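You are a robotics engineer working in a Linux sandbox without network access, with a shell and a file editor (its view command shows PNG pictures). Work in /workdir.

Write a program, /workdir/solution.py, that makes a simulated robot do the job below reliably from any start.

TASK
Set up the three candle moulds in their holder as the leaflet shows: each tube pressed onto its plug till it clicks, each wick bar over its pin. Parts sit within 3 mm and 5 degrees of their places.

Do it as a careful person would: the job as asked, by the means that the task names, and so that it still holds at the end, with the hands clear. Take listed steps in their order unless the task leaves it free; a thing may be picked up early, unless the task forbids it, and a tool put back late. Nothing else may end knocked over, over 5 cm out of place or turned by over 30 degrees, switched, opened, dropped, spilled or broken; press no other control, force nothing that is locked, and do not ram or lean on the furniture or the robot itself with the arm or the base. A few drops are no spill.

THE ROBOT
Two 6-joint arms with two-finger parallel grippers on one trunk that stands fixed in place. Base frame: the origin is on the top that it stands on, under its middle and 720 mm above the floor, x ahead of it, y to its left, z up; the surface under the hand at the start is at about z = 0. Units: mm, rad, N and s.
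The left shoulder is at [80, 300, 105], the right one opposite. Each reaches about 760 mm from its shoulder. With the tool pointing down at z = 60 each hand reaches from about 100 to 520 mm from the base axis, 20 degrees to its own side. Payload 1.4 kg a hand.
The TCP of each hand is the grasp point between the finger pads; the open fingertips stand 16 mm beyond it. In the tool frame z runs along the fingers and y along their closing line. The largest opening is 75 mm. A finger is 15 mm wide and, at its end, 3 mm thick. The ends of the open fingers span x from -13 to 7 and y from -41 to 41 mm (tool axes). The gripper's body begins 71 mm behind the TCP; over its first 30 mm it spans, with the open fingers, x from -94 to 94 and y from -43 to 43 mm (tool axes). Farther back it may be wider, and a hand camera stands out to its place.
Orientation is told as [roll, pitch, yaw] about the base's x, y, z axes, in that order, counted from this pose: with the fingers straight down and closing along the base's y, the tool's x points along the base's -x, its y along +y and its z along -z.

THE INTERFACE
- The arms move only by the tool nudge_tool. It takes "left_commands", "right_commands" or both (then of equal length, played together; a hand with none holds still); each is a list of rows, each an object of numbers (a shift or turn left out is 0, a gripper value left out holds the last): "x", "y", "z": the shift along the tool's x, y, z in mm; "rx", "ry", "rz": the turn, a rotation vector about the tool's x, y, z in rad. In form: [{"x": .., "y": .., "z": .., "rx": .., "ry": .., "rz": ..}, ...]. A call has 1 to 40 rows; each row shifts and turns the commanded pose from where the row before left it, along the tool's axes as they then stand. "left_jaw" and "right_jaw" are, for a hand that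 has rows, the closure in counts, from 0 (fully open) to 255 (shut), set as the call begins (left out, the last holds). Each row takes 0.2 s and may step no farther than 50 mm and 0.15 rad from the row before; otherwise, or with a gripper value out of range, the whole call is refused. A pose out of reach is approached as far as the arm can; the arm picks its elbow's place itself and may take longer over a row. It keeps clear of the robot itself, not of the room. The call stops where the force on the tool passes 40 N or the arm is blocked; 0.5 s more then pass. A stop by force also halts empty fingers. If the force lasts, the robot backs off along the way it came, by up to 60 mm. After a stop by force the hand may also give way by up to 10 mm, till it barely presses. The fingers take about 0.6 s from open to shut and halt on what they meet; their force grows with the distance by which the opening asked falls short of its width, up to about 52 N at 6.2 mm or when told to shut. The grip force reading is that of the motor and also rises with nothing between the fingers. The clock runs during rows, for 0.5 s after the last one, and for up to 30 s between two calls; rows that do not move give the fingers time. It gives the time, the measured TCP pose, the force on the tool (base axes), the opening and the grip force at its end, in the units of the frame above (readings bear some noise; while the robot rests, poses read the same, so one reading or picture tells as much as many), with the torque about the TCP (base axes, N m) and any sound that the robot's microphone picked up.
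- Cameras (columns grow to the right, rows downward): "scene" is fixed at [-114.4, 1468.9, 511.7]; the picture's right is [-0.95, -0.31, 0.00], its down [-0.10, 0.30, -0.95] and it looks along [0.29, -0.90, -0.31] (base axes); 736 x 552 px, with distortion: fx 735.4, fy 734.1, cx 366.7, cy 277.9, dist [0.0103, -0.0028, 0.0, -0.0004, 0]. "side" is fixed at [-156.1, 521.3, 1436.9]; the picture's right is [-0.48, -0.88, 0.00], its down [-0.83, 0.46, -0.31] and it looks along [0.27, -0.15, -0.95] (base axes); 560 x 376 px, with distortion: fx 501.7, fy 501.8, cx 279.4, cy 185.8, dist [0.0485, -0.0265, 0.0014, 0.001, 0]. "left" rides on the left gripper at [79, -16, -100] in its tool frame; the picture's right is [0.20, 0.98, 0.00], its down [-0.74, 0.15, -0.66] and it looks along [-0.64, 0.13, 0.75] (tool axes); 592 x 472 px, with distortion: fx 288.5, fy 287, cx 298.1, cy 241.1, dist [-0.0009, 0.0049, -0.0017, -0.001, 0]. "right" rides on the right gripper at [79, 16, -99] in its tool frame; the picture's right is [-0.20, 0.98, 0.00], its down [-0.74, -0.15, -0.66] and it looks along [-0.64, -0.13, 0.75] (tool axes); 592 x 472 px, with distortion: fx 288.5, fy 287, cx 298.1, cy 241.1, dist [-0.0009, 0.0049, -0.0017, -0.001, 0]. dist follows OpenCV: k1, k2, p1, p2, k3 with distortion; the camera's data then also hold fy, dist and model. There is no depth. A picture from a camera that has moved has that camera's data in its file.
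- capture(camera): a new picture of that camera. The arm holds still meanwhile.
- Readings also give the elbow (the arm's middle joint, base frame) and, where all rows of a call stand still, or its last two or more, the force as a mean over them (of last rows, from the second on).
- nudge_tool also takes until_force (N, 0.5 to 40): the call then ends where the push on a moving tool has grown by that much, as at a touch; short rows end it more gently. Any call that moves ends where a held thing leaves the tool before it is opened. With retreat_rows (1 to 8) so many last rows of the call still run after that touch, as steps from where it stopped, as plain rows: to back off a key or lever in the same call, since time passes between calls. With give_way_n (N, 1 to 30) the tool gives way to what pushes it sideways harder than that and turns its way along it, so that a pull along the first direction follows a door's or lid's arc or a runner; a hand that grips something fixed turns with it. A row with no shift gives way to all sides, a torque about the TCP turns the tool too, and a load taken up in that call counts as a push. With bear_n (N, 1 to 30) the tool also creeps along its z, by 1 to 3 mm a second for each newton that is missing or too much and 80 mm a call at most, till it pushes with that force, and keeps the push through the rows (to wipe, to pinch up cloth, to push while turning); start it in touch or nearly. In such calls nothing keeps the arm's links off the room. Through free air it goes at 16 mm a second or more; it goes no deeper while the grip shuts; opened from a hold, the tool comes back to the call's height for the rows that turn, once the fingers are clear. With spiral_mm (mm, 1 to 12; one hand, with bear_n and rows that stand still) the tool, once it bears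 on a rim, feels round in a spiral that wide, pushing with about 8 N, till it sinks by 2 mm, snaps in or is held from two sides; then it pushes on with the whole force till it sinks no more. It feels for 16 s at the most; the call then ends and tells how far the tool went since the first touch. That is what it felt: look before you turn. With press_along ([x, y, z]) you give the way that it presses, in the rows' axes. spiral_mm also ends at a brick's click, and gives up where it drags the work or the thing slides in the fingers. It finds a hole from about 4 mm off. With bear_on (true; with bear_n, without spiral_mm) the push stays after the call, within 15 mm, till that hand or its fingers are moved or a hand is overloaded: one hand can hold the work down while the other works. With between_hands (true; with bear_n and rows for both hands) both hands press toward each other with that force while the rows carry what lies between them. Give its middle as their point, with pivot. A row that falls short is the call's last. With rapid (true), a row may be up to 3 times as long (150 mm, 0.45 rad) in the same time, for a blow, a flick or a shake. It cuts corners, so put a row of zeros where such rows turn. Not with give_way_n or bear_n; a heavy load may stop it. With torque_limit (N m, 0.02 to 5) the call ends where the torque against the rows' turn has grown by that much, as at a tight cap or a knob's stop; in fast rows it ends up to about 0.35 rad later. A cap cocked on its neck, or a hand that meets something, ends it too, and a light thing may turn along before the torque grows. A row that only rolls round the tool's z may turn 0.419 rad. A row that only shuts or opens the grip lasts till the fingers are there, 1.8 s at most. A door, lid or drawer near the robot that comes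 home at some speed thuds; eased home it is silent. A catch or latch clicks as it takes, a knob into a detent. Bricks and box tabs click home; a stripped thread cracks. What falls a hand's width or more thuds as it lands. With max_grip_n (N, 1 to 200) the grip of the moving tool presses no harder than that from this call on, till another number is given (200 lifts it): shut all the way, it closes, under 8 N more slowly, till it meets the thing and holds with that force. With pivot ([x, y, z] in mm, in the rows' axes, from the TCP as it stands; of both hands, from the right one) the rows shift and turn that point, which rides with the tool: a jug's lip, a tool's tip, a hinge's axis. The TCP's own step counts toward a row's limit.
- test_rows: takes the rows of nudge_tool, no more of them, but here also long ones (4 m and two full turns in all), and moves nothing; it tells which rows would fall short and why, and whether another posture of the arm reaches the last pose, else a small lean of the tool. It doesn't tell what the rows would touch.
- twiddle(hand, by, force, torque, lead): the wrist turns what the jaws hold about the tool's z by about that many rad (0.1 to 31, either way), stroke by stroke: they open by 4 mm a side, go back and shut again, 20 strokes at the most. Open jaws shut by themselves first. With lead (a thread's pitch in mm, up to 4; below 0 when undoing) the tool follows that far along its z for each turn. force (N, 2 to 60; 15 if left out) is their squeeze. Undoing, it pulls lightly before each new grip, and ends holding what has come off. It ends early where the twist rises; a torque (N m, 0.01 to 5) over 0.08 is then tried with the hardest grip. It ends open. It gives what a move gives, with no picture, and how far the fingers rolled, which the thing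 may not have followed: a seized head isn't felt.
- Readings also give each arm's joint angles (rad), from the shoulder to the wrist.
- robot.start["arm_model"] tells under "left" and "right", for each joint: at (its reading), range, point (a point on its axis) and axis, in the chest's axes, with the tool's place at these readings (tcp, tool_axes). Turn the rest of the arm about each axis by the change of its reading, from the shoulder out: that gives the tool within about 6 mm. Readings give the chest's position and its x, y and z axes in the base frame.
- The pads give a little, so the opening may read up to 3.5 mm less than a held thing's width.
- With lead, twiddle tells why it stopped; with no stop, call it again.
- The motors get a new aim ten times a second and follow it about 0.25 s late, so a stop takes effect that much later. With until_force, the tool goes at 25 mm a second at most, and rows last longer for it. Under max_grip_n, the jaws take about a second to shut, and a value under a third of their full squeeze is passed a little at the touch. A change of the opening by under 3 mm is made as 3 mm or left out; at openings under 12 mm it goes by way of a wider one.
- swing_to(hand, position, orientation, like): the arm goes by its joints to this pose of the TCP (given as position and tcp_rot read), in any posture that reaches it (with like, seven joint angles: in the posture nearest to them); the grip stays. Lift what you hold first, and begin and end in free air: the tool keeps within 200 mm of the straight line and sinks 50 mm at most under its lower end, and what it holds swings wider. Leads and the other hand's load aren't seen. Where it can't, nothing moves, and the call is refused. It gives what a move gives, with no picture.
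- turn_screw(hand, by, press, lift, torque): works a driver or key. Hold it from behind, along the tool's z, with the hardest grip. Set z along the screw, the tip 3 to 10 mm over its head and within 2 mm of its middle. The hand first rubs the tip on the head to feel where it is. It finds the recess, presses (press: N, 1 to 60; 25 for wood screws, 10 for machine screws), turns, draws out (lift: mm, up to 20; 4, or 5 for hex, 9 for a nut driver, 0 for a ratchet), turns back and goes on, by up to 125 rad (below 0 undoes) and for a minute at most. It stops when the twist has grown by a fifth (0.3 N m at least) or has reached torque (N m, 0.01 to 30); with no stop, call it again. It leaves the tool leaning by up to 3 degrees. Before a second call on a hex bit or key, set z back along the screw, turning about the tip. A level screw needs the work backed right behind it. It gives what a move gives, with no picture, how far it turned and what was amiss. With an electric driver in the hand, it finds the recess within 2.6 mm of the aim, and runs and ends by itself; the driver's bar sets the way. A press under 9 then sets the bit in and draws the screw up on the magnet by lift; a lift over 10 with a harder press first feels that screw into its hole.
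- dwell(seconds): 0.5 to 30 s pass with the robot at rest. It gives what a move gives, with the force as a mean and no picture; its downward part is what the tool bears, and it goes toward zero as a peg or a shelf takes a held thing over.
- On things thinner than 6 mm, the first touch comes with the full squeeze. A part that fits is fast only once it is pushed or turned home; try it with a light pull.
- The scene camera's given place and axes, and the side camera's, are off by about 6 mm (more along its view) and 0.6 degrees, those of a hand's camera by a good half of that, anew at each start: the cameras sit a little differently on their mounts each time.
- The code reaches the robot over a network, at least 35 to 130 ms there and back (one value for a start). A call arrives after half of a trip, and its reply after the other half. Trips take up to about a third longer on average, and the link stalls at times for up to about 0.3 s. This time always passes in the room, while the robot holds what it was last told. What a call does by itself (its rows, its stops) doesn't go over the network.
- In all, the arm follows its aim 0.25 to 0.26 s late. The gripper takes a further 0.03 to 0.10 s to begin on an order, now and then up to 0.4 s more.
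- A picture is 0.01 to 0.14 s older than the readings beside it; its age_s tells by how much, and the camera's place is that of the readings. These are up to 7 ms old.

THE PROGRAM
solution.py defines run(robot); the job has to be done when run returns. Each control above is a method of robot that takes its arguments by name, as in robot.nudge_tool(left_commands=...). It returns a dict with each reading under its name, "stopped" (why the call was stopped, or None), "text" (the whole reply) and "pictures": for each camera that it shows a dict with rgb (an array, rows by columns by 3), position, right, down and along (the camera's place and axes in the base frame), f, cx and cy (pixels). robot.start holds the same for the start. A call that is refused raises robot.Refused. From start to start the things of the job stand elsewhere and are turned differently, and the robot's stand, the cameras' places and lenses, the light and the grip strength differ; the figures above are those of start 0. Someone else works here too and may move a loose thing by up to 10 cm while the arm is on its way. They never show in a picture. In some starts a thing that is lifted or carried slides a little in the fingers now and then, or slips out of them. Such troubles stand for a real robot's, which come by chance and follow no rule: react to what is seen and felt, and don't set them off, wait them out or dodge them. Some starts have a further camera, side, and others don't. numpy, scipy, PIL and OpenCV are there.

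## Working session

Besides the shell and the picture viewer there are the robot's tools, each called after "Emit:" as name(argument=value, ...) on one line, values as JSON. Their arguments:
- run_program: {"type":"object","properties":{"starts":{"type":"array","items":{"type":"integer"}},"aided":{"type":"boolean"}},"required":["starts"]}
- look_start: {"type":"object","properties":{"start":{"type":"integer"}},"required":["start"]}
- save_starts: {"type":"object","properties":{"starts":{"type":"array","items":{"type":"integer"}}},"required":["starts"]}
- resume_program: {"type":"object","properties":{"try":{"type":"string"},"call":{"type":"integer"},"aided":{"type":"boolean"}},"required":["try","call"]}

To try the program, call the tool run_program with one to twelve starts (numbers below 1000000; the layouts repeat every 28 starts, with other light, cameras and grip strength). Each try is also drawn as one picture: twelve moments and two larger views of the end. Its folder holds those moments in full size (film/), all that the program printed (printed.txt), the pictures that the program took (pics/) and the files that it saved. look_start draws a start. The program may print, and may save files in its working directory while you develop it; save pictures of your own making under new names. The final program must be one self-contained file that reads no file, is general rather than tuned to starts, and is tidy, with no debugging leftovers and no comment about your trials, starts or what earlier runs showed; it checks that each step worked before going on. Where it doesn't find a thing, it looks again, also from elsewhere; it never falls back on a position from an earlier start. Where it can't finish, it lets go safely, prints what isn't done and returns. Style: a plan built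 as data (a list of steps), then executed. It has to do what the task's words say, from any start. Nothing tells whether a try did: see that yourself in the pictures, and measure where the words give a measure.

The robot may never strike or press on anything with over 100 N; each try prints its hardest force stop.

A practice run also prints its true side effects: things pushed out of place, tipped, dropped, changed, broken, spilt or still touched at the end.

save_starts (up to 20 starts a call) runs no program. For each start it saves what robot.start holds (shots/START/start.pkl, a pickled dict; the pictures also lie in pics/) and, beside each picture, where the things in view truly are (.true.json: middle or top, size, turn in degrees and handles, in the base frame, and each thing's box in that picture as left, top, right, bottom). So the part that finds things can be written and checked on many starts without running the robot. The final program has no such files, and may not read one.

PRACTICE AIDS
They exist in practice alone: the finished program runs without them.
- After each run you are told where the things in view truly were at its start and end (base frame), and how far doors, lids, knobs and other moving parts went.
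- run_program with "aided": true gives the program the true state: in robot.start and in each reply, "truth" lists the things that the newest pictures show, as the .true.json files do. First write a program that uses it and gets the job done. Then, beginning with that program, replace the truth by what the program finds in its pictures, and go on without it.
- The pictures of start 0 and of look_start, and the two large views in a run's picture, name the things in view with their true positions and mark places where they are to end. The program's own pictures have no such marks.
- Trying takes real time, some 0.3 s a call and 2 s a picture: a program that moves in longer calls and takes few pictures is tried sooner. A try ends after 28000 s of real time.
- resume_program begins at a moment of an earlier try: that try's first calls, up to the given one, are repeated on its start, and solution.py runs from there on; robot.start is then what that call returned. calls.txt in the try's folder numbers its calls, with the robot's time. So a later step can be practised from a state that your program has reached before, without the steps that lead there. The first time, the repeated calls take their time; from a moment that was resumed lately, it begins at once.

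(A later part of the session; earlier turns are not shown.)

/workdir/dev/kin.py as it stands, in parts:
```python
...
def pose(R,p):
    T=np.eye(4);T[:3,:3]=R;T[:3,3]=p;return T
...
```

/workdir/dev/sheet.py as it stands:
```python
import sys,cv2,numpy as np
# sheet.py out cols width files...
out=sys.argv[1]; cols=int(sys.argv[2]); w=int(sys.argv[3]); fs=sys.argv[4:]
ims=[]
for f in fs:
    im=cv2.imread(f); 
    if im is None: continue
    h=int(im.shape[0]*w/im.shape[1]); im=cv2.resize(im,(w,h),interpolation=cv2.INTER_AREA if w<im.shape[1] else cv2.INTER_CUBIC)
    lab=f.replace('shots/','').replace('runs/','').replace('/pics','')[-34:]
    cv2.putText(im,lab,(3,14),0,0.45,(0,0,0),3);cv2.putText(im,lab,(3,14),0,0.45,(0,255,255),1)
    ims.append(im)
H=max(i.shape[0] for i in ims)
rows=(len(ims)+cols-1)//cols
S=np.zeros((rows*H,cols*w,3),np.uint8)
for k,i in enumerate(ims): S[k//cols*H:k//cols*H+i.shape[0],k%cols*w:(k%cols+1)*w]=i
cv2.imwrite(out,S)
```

Emit:
run_program(starts=[4])

```text
start 4: the program ran to its end; ended at 250 s after 155 calls; force stops 0; side effects: none; picture: runs/005_start4/film.png
truly, at the start (base frame, mm): slim mould plug middle [522.0, 232.0, 84.0], turned -51.0 degrees; short wick bar middle [85.0, 123.0, 9.0], turned -15.0 degrees; middle mould plug middle [692.0, 373.0, 69.0], turned 131.0 degrees; middle wick bar middle [142.0, 199.0, 9.0], turned 67.0 degrees; stout mould plug middle [605.0, 326.0, 54.0], turned 175.0 degrees; long wick bar middle [267.0, 235.0, 9.0], turned -161.0 degrees; slim mould tube middle [399.0, 119.0, 18.0], turned -138.0 degrees; middle mould tube middle [292.0, -6.0, 23.0], turned 150.0 degrees; stout mould tube middle [188.0, -89.0, 27.0], turned -7.0 degrees; leaflet middle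 [703.0, 111.0, 133.0], turned -126.0 degrees
truly, at the end (base frame, mm): slim mould plug middle [522.0, 232.0, 84.0], turned -51.0 degrees; short wick bar middle [85.0, 123.0, 9.0], turned -15.0 degrees; middle mould plug middle [692.0, 373.0, 69.0], turned 131.0 degrees; middle wick bar middle [142.0, 199.0, 9.0], turned 67.0 degrees; stout mould plug middle [605.0, 326.0, 54.0], turned 175.0 degrees; long wick bar middle [267.0, 235.0, 9.0], turned -161.0 degrees; slim mould tube middle [399.0, 119.0, 18.0], turned -138.0 degrees; middle mould tube middle [292.0, -6.0, 23.0], turned 71.0 degrees; stout mould tube middle [188.0, -89.0, 27.0], turned -7.0 degrees; leaflet middle [703.0, 111.0, 133.0], turned -126.0 degrees
.39 0.14] F [0.7, -1.6, 0.7] op 75.0 0.0 None 
116 go left t 188.5 p [373.7 101.2 136.5] err [-2.91  1.57  0.91] [ 0.35 -0.27 -0.58] F [-1.4, 0.0, 0.1] op 75.0 0.0 None 
118 go left t 190.2 p [278.9 111.1 200.2] err [1.89 0.16 1.73] [-0.02  0.81  0.47] F [2.5, -0.2, 1.6] op 75.0 0.0 None 
120 go left t 193.6 p [251.8 189.6 138.7] err [-0.17  0.81  0.45] [-0.41  0.23  0.88] F [-1.5, 2.3, -1.5] op 75.0 0.1 None 
122 go left t 196.4 p [300.  122.5 116. ] err [1.02 1.72 2.18] [ 0.41 -0.39 -0.19] F [0.4, -0.1, 0.6] op 75.0 0.1 None 
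124 go left t 198.3 p [268.4 241.  187.1] err [ 0.08  2.36 -2.28] [0.41 1.26 0.09] F [-0.1, 0.5, -0.9] op 75.0 0.0 None 
126 go left t 201.4 p [272.5  53.1 239.4] err [-2.01  3.86 -5.94] [ 0.56  0.9  -0.57] F [1.0, 0.2, -1.6] op 75.0 0.1 None 
128 go left t 202.8 p [233.9  54.5 225.1] err [-0.8   0.69 -1.62] [-0.2   0.18 -0.45] F [-1.1, 2.1, -3.0] op 75.0 0.1 None 
130 go left t 205.1 p [235.9 177.4 151.9] err [1.86 1.39 1.55] [0.59 0.18 0.24] F [1.0, -2.6, 0.9] op 75.0 0.0 None 
132 go left t 208.5 p [338.2 135.6 145.8] err [-0.1   2.27  2.72] [ 0.68 -0.73 -0.58] F [-0.1, -0.3, 1.5] op 75.0 0.0 None 
134 go left t 210.3 p [336.6 251.1 229.7] err [ 0.78  2.57 -4.2 ] [0.28 1.37 0.39] F [0.5, -0.4, -1.8] op 75.0 0.0 None 
136 go left t 212.6 p [413.5 205.5 181.2] err [-0.51  1.96  1.5 ] [-0.3  -1.02  0.02] F [-4.3, -1.1, -1.9] op 75.0 0.0 None 
138 go left t 214.9 p [340.4 280.  198.8] err [-0.37  2.45 -0.71] [ 0.4   0.29 -0.72] F [1.6, 1.8, 1.1] op 75.0 0.1 None 
140 go left t 222.3 p [418.9 161.6 157.9] err [-1.67  2.61  0.16] [-0.56  0.26  0.7 ] F [-4.2, 2.1, -1.9] op 75.0 0.0 None 
142 go left t 224.2 p [382.1 219.8 237.1] err [-0.39  1.39 -0.04] [-0.13  0.94  0.34] F [1.3, -0.7, 2.9] op 75.0 0.0 None 
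144 go left t 227.9 p [261.5 163.8 156.5] err [ 1.96 -0.64  2.75] [-0.89 -0.03 -0.15] F [0.5, -0.6, 0.8] op 75.0 0.1 None 
146 go left t 229.9 p [242.4 167.9 190.6] err [ 2.06  2.19 -3.56] [ 0.93  0.43 -0.49] F [-0.6, -0.8, -1.5] op 75.0 0.1 None 
148 go left t 234.0 p [365.  205.7 267.4] err [ 1.11  2.27 -1.11] [ 0.68  0.43 -0.52] F [1.8, 0.7, 1.2] op 75.0 0.0 None 
150 go left t 237.0 p [281.9 143.5 153.7] err [-0.6   1.56  1.4 ] [-0.41  0.23  0.75] F [-2.7, 1.4, -1.4] op 75.0 0.1 None 
152 go left t 242.8 p [342.2 196.3 164.8] err [ 1.57  1.76 -0.23] [-0.16  0.99  0.25] F [1.7, 0.7, -0.5] op 75.0 0.1 None 
154 go left t 249.4 p [349.9 130.2 175. ] err [-0.37  2.04 -0.66] [ 0.49 -0.31 -0.48] F [-3.1, -0.1, -1.9] op 75.0 0.1 None
```

```bash
cd /workdir; ls runs; d=$(ls -d runs/* | tail -1); ls $d; python3 dev/sheet.py pics/a.png 4 480 $(ls $d/pics/*left.png | sed -n 3,22p)
```

```text
002_start1
004_start4
005_start4
calls.txt
film
film.png
log.pkl
pics
printed.txt
solution.py
```

View /workdir/pics/a.png

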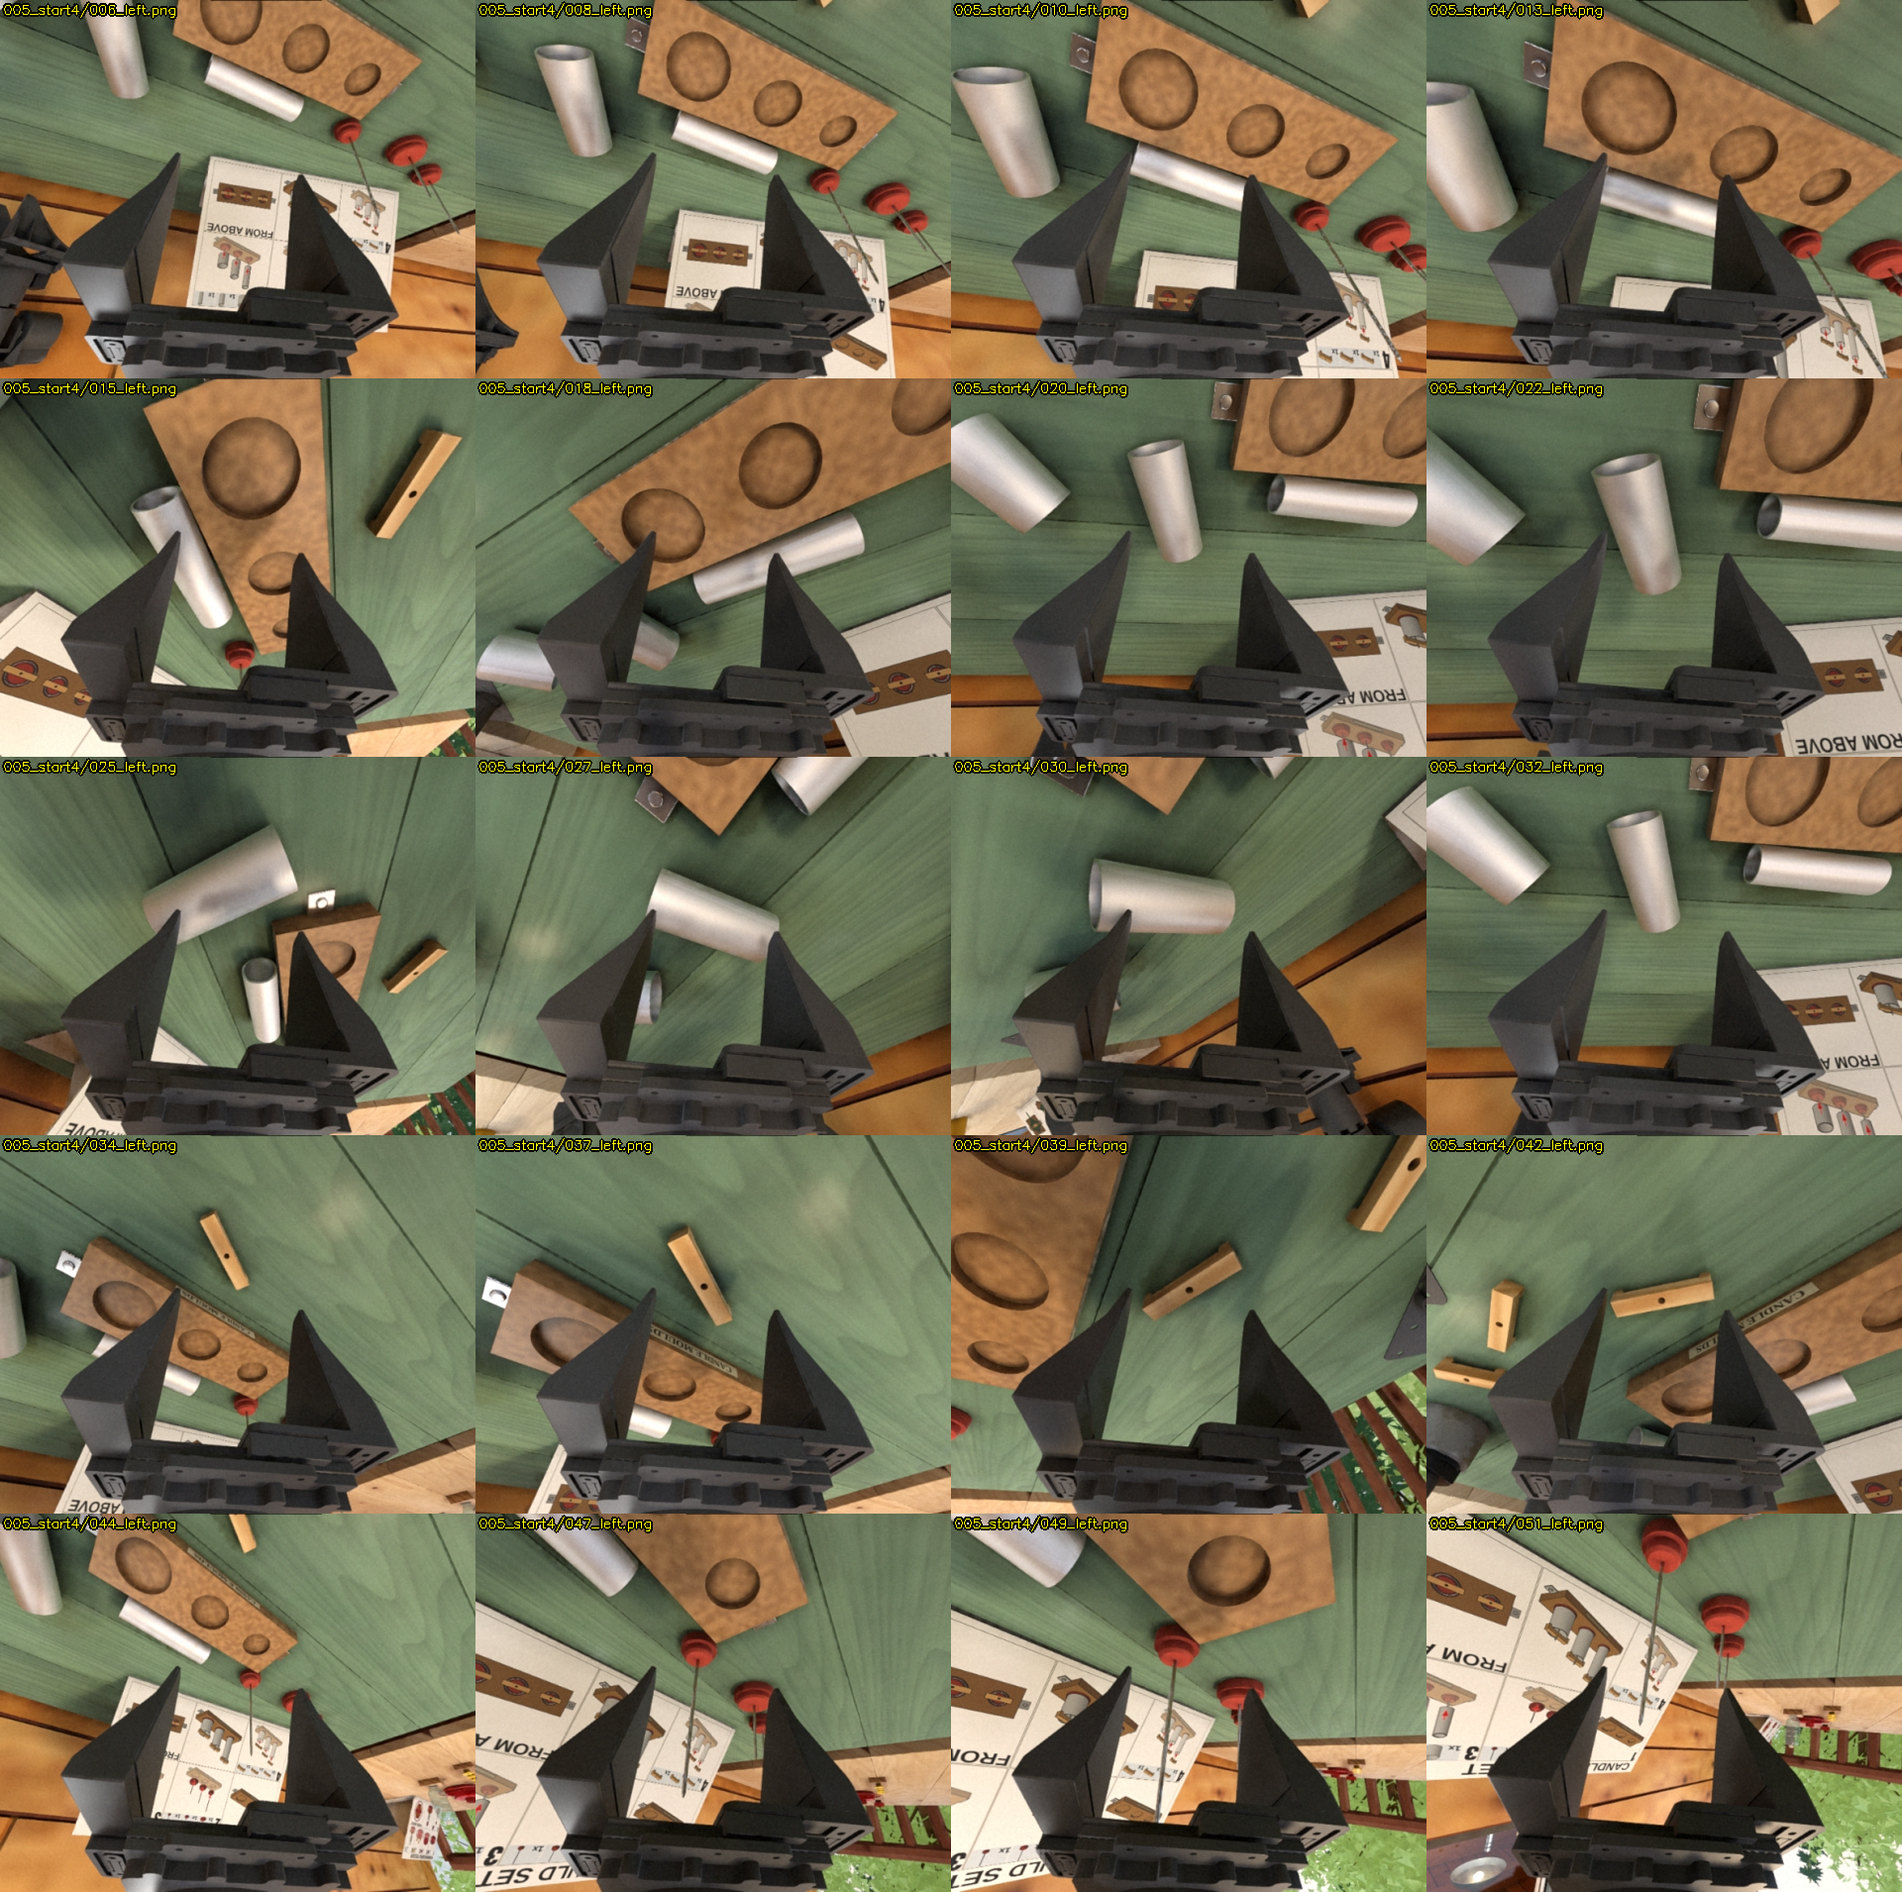

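```bash
cd /workdir; cat > dev/crop.py <<'E'
import sys,cv2,numpy as np
# crop.py out cols size  file:cx:cy:half ...
out=sys.argv[1];cols=int(sys.argv[2]);w=int(sys.argv[3]);ims=[]
for a in sys.argv[4:]:
    f,x,y,h=a.split(':');x,y,h=int(x),int(y),int(h)
    im=cv2.copyMakeBorder(cv2.imread(f),300,300,300,300,0)[300+y-h:300+y+h,300+x-h:300+x+h]
    ims.append(cv2.resize(im,(w,w),interpolation=cv2.INTER_CUBIC))
while len(ims)%cols: ims.append(np.zeros_like(ims[0]))
cv2.imwrite(out,np.vstack([np.hstack(ims[i:i+cols]) for i in range(0,len(ims),cols)]))
E
d=runs/005_start4/pics; ls $d/*scene.png; python3 dev/crop.py pics/a.png 4 400 $d/015_left.png:515:130:75 $d/039_left.png:300:190:70 $d/042_left.png:80:270:70 $d/049_left.png:280:170:45 $d/051_left.png:295:45:45 $d/049_left.png:345:70:65 $d/022_left.png:250:115:55 $d/051_left.png:272:235:30 shots/13/pics/000_left.png:360:320:35 shots/10/pics/000_scene.png:450:450:70 shots/4/pics/000_scene.png:150:420:80 shots/4/pics/000_scene.png:550:370:70;  python3 dev/sheet.py pics/b.png 2 736 $(ls $d/*scene.png | tail -4)
```

```text
runs/005_start4/pics/000_scene.png
runs/005_start4/pics/003_scene.png
runs/005_start4/pics/056_scene.png
runs/005_start4/pics/058_scene.png
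runs/005_start4/pics/061_scene.png
runs/005_start4/pics/063_scene.png
```

View /workdir/pics/a.png

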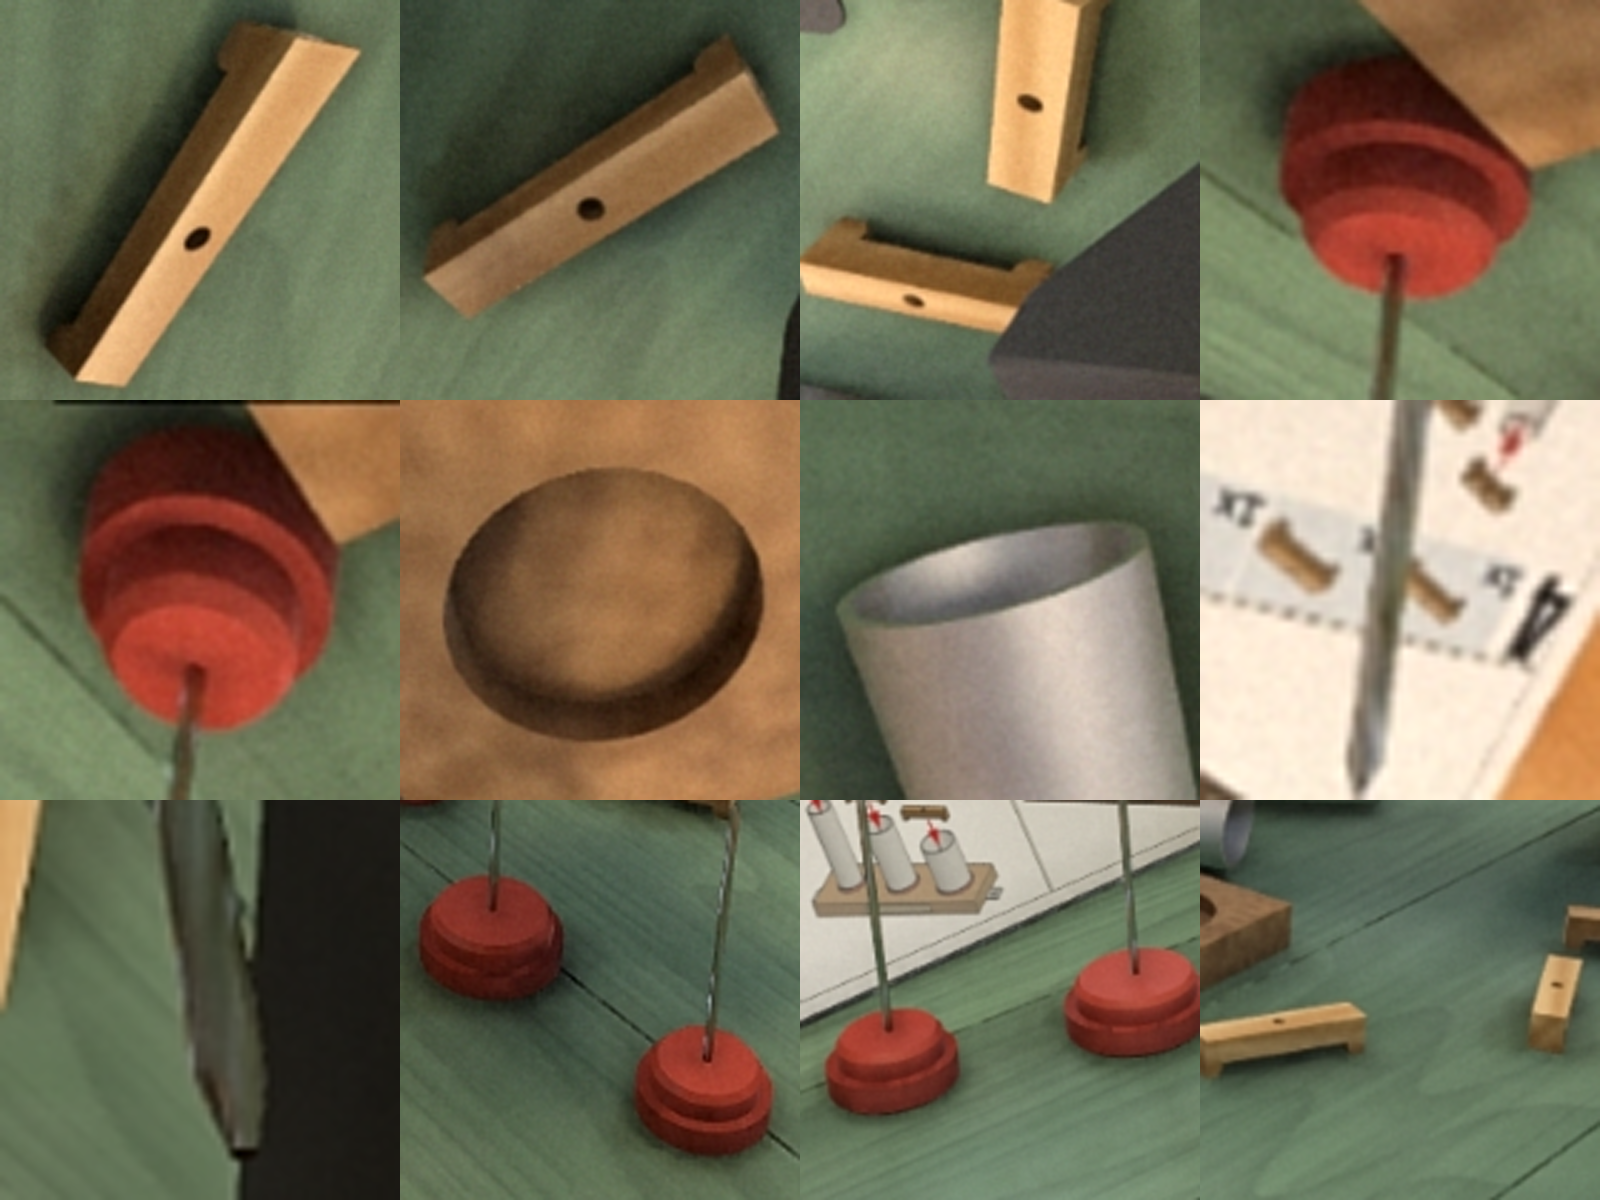

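View /workdir/pics/b.png

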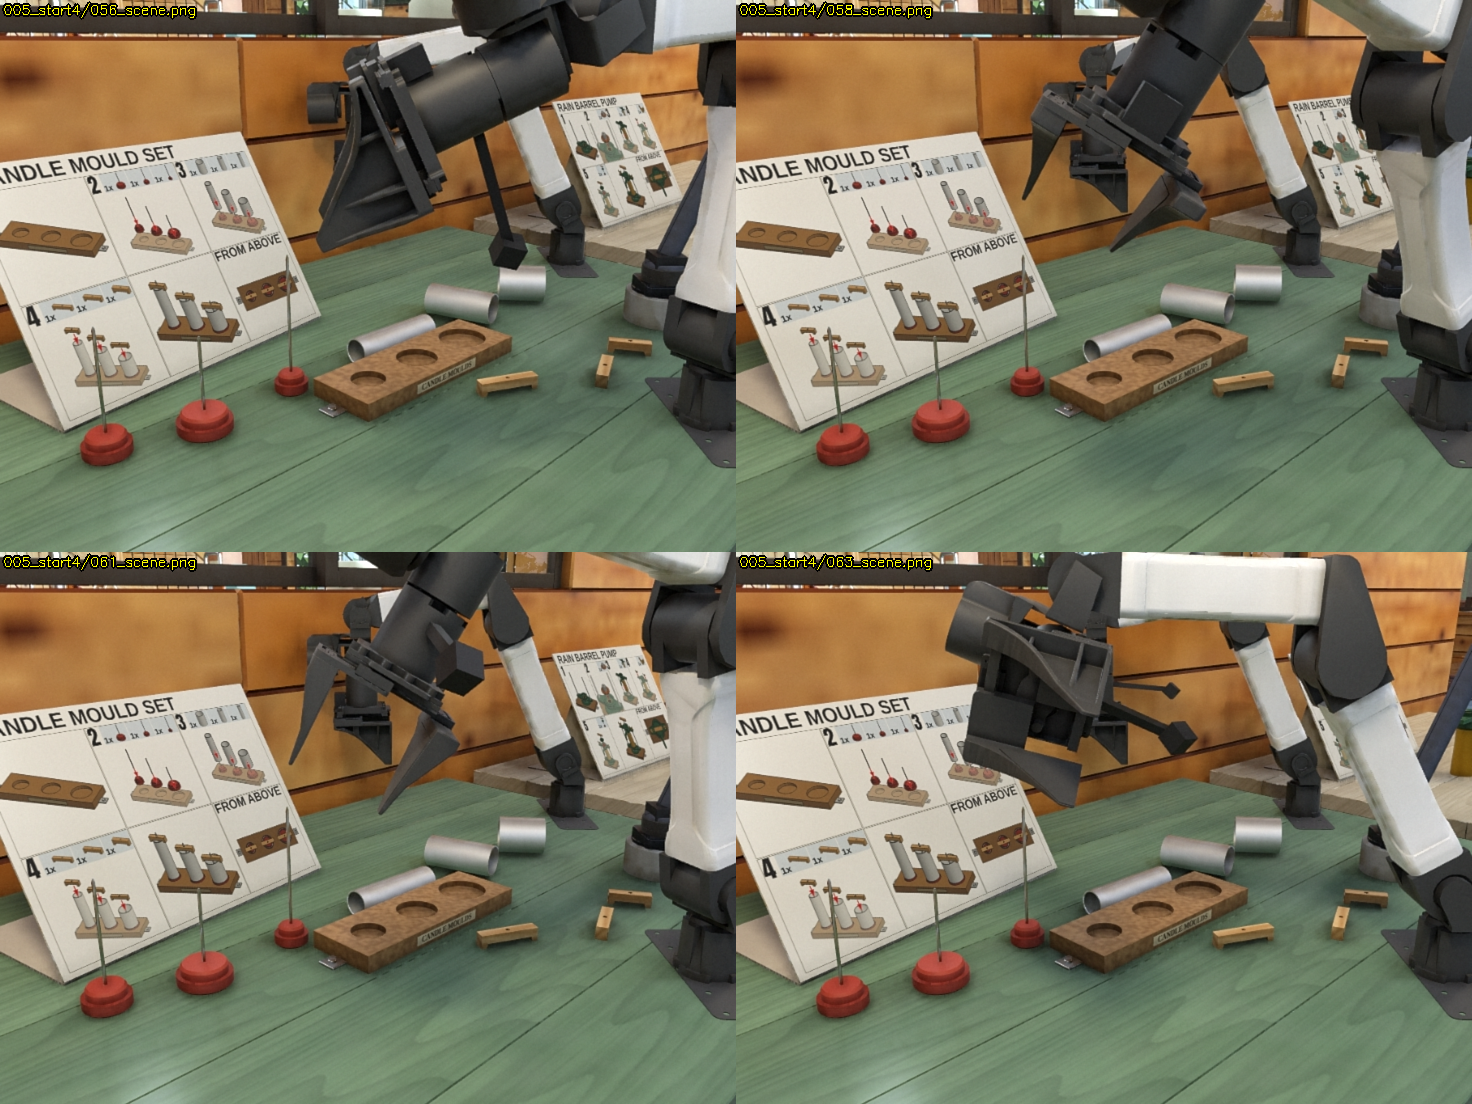

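```bash
cd /workdir; cat > dev/vis0.py <<'E'
import numpy as np,cv2,pickle
from scipy.spatial.transform import Rotation as Ro
from scipy.ndimage import map_coordinates
from kin import *
np.set_printoptions(precision=2,suppress=True,linewidth=170)
def campose(p):
    R=np.array([p['right'],p['down'],p['along']]).T;u,_,v=np.linalg.svd(R);return pose(u@v,p['position'])
def inv(T): return pose(T[:3,:3].T,-T[:3,:3].T@T[:3,3])
def app(T,P): return P@T[:3,:3].T+T[:3,3]
def twist(x): return pose(Ro.from_rotvec(x[3:]).as_matrix(),x[:3])
def untwist(T): return np.r_[T[:3,3],Ro.from_matrix(T[:3,:3]).as_rotvec()]
def proj(p,Q):
    z=np.maximum(Q[...,2],1.);x=Q[...,0]/z;y=Q[...,1]/z;k1,k2,p1,p2,k3=p['dist'];r=np.minimum(x*x+y*y,3)
    g=1+r*(k1+r*(k2+r*k3))
    return np.stack([p['f']*(x*g+2*p1*x*y+p2*(r+2*x*x))+p['cx'],p['fy']*(y*g+p1*(r+2*y*y)+2*p2*x*y)+p['cy']],-1)
def rays(p,uv):
    K=np.array([[p['f'],0,p['cx']],[0,p['fy'],p['cy']],[0,0,1]])
    n=cv2.undistortPoints(np.array(uv,float).reshape(-1,1,2),K,np.array(p['dist'])).reshape(-1,2)
    return np.c_[n,np.ones(len(n))]
def ortho(p,C,z,x0,x1,y0,y1,res=1.):
    X,Y=np.meshgrid(np.arange(x0,x1,res),np.arange(y1,y0,-res));P=np.stack([X,Y,X*0+z],-1)
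    uv=proj(p,app(inv(C),P)).astype(np.float32)
    return cv2.remap(p['rgb'],uv[...,0],uv[...,1],cv2.INTER_LINEAR)
def load(run):
    out=[]
    for tag,h,a,r in pickle.load(open(run+'/log.pkl','rb')):
        if tag=='start':
            for c,p in r['pictures'].items(): out.append((c,p,r))
        elif tag=='cap': out.append((h,r['pictures'][h],a))
    return out
def save(f,im): cv2.imwrite(f,im[...,::-1])
E
cat > dev/t.py <<'E'
from vis0 import *
D=load('runs/005_start4');print(len(D),[d[0][0:2] for d in D[:12]])
ims=[]
for i in [6,8]:
    c,p,r=D[i];ims.append(ortho(p,campose(p),20,200,560,-20,300,.5))
save('pics/a.png',np.hstack(ims))
E
PYTHONPATH=dev python3 dev/t.py
```

```text
Traceback (most recent call last):
  File "/workdir/dev/t.py", line 1, in <module>
    from vis0 import *
  File "/workdir/dev/vis0.py", line 1, in <module>
    import numpy as np,cv2,pickle
ModuleNotFoundError: No module named 'cv2'
```

View /workdir/pics/a.png

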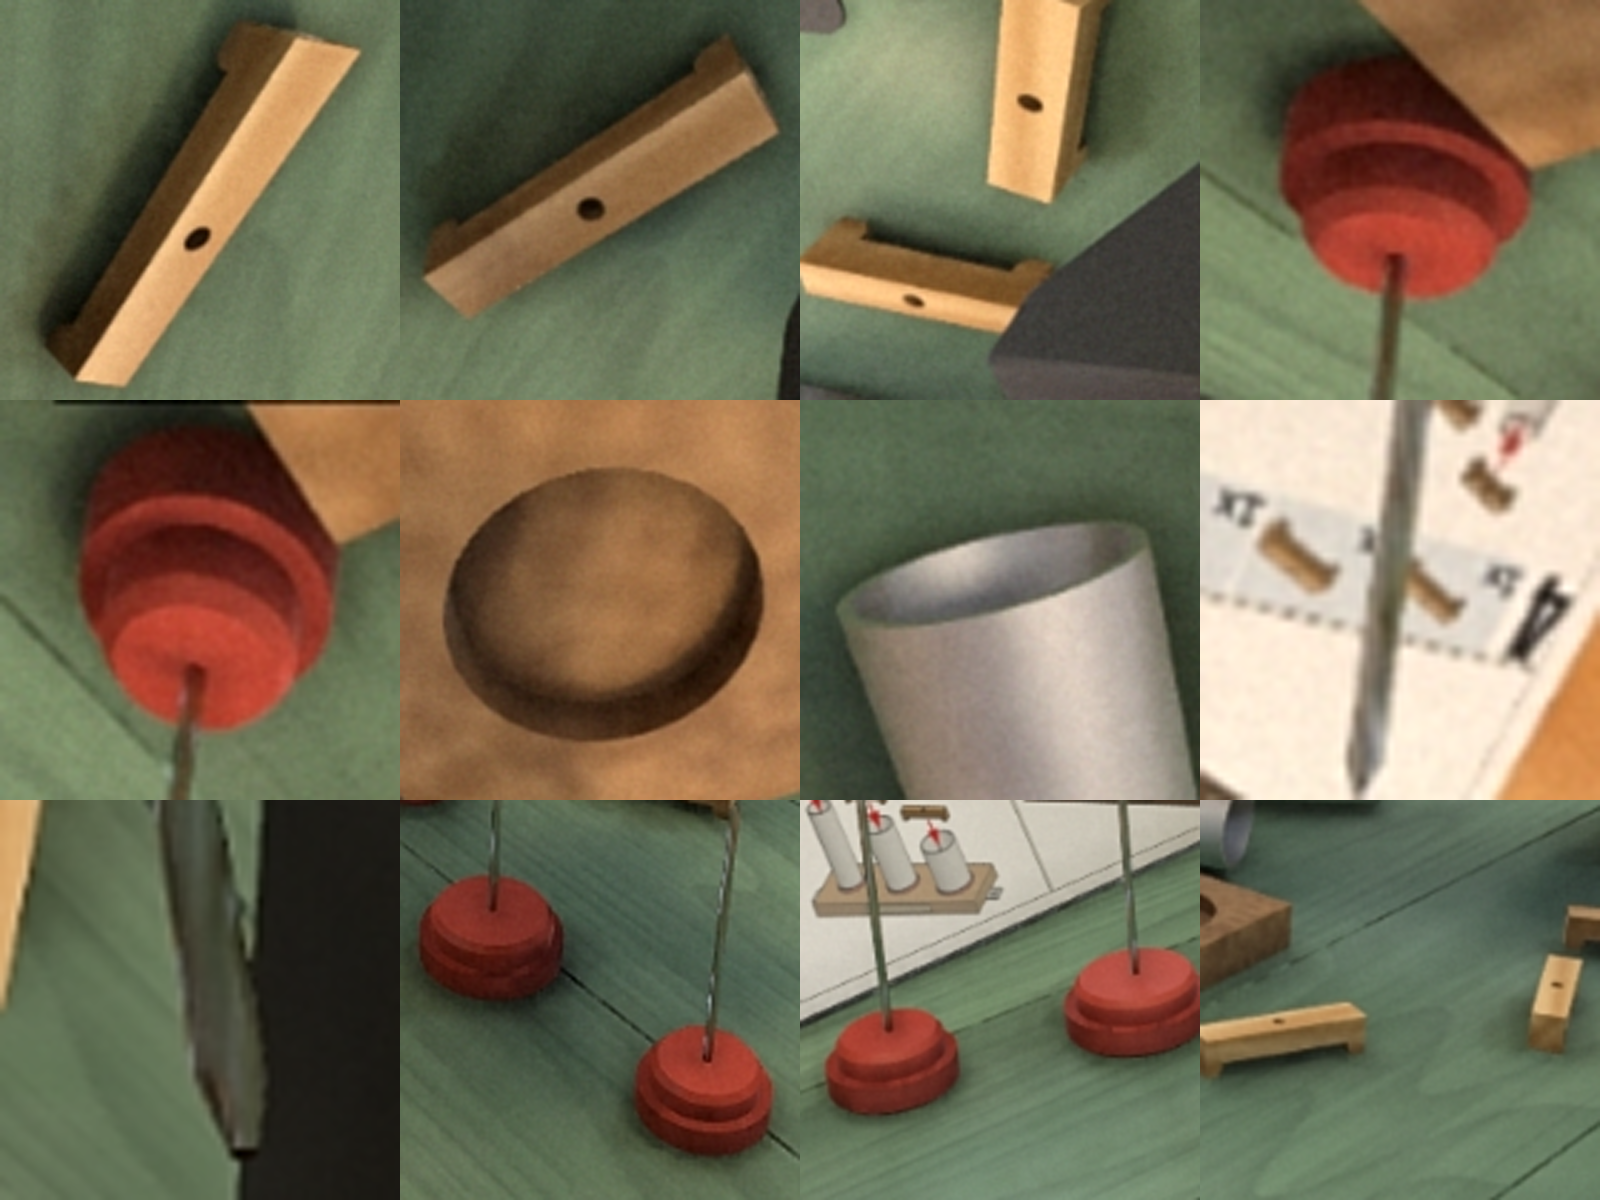

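```bash
cd /workdir; echo $PYTHONPATH; rm pics/a.png; python3 dev/t.py
```

```text
82 ['sc', 'ri', 'le', 'si', 'le', 'sc', 'si', 'le', 'le', 'le', 'le', 'le']
```

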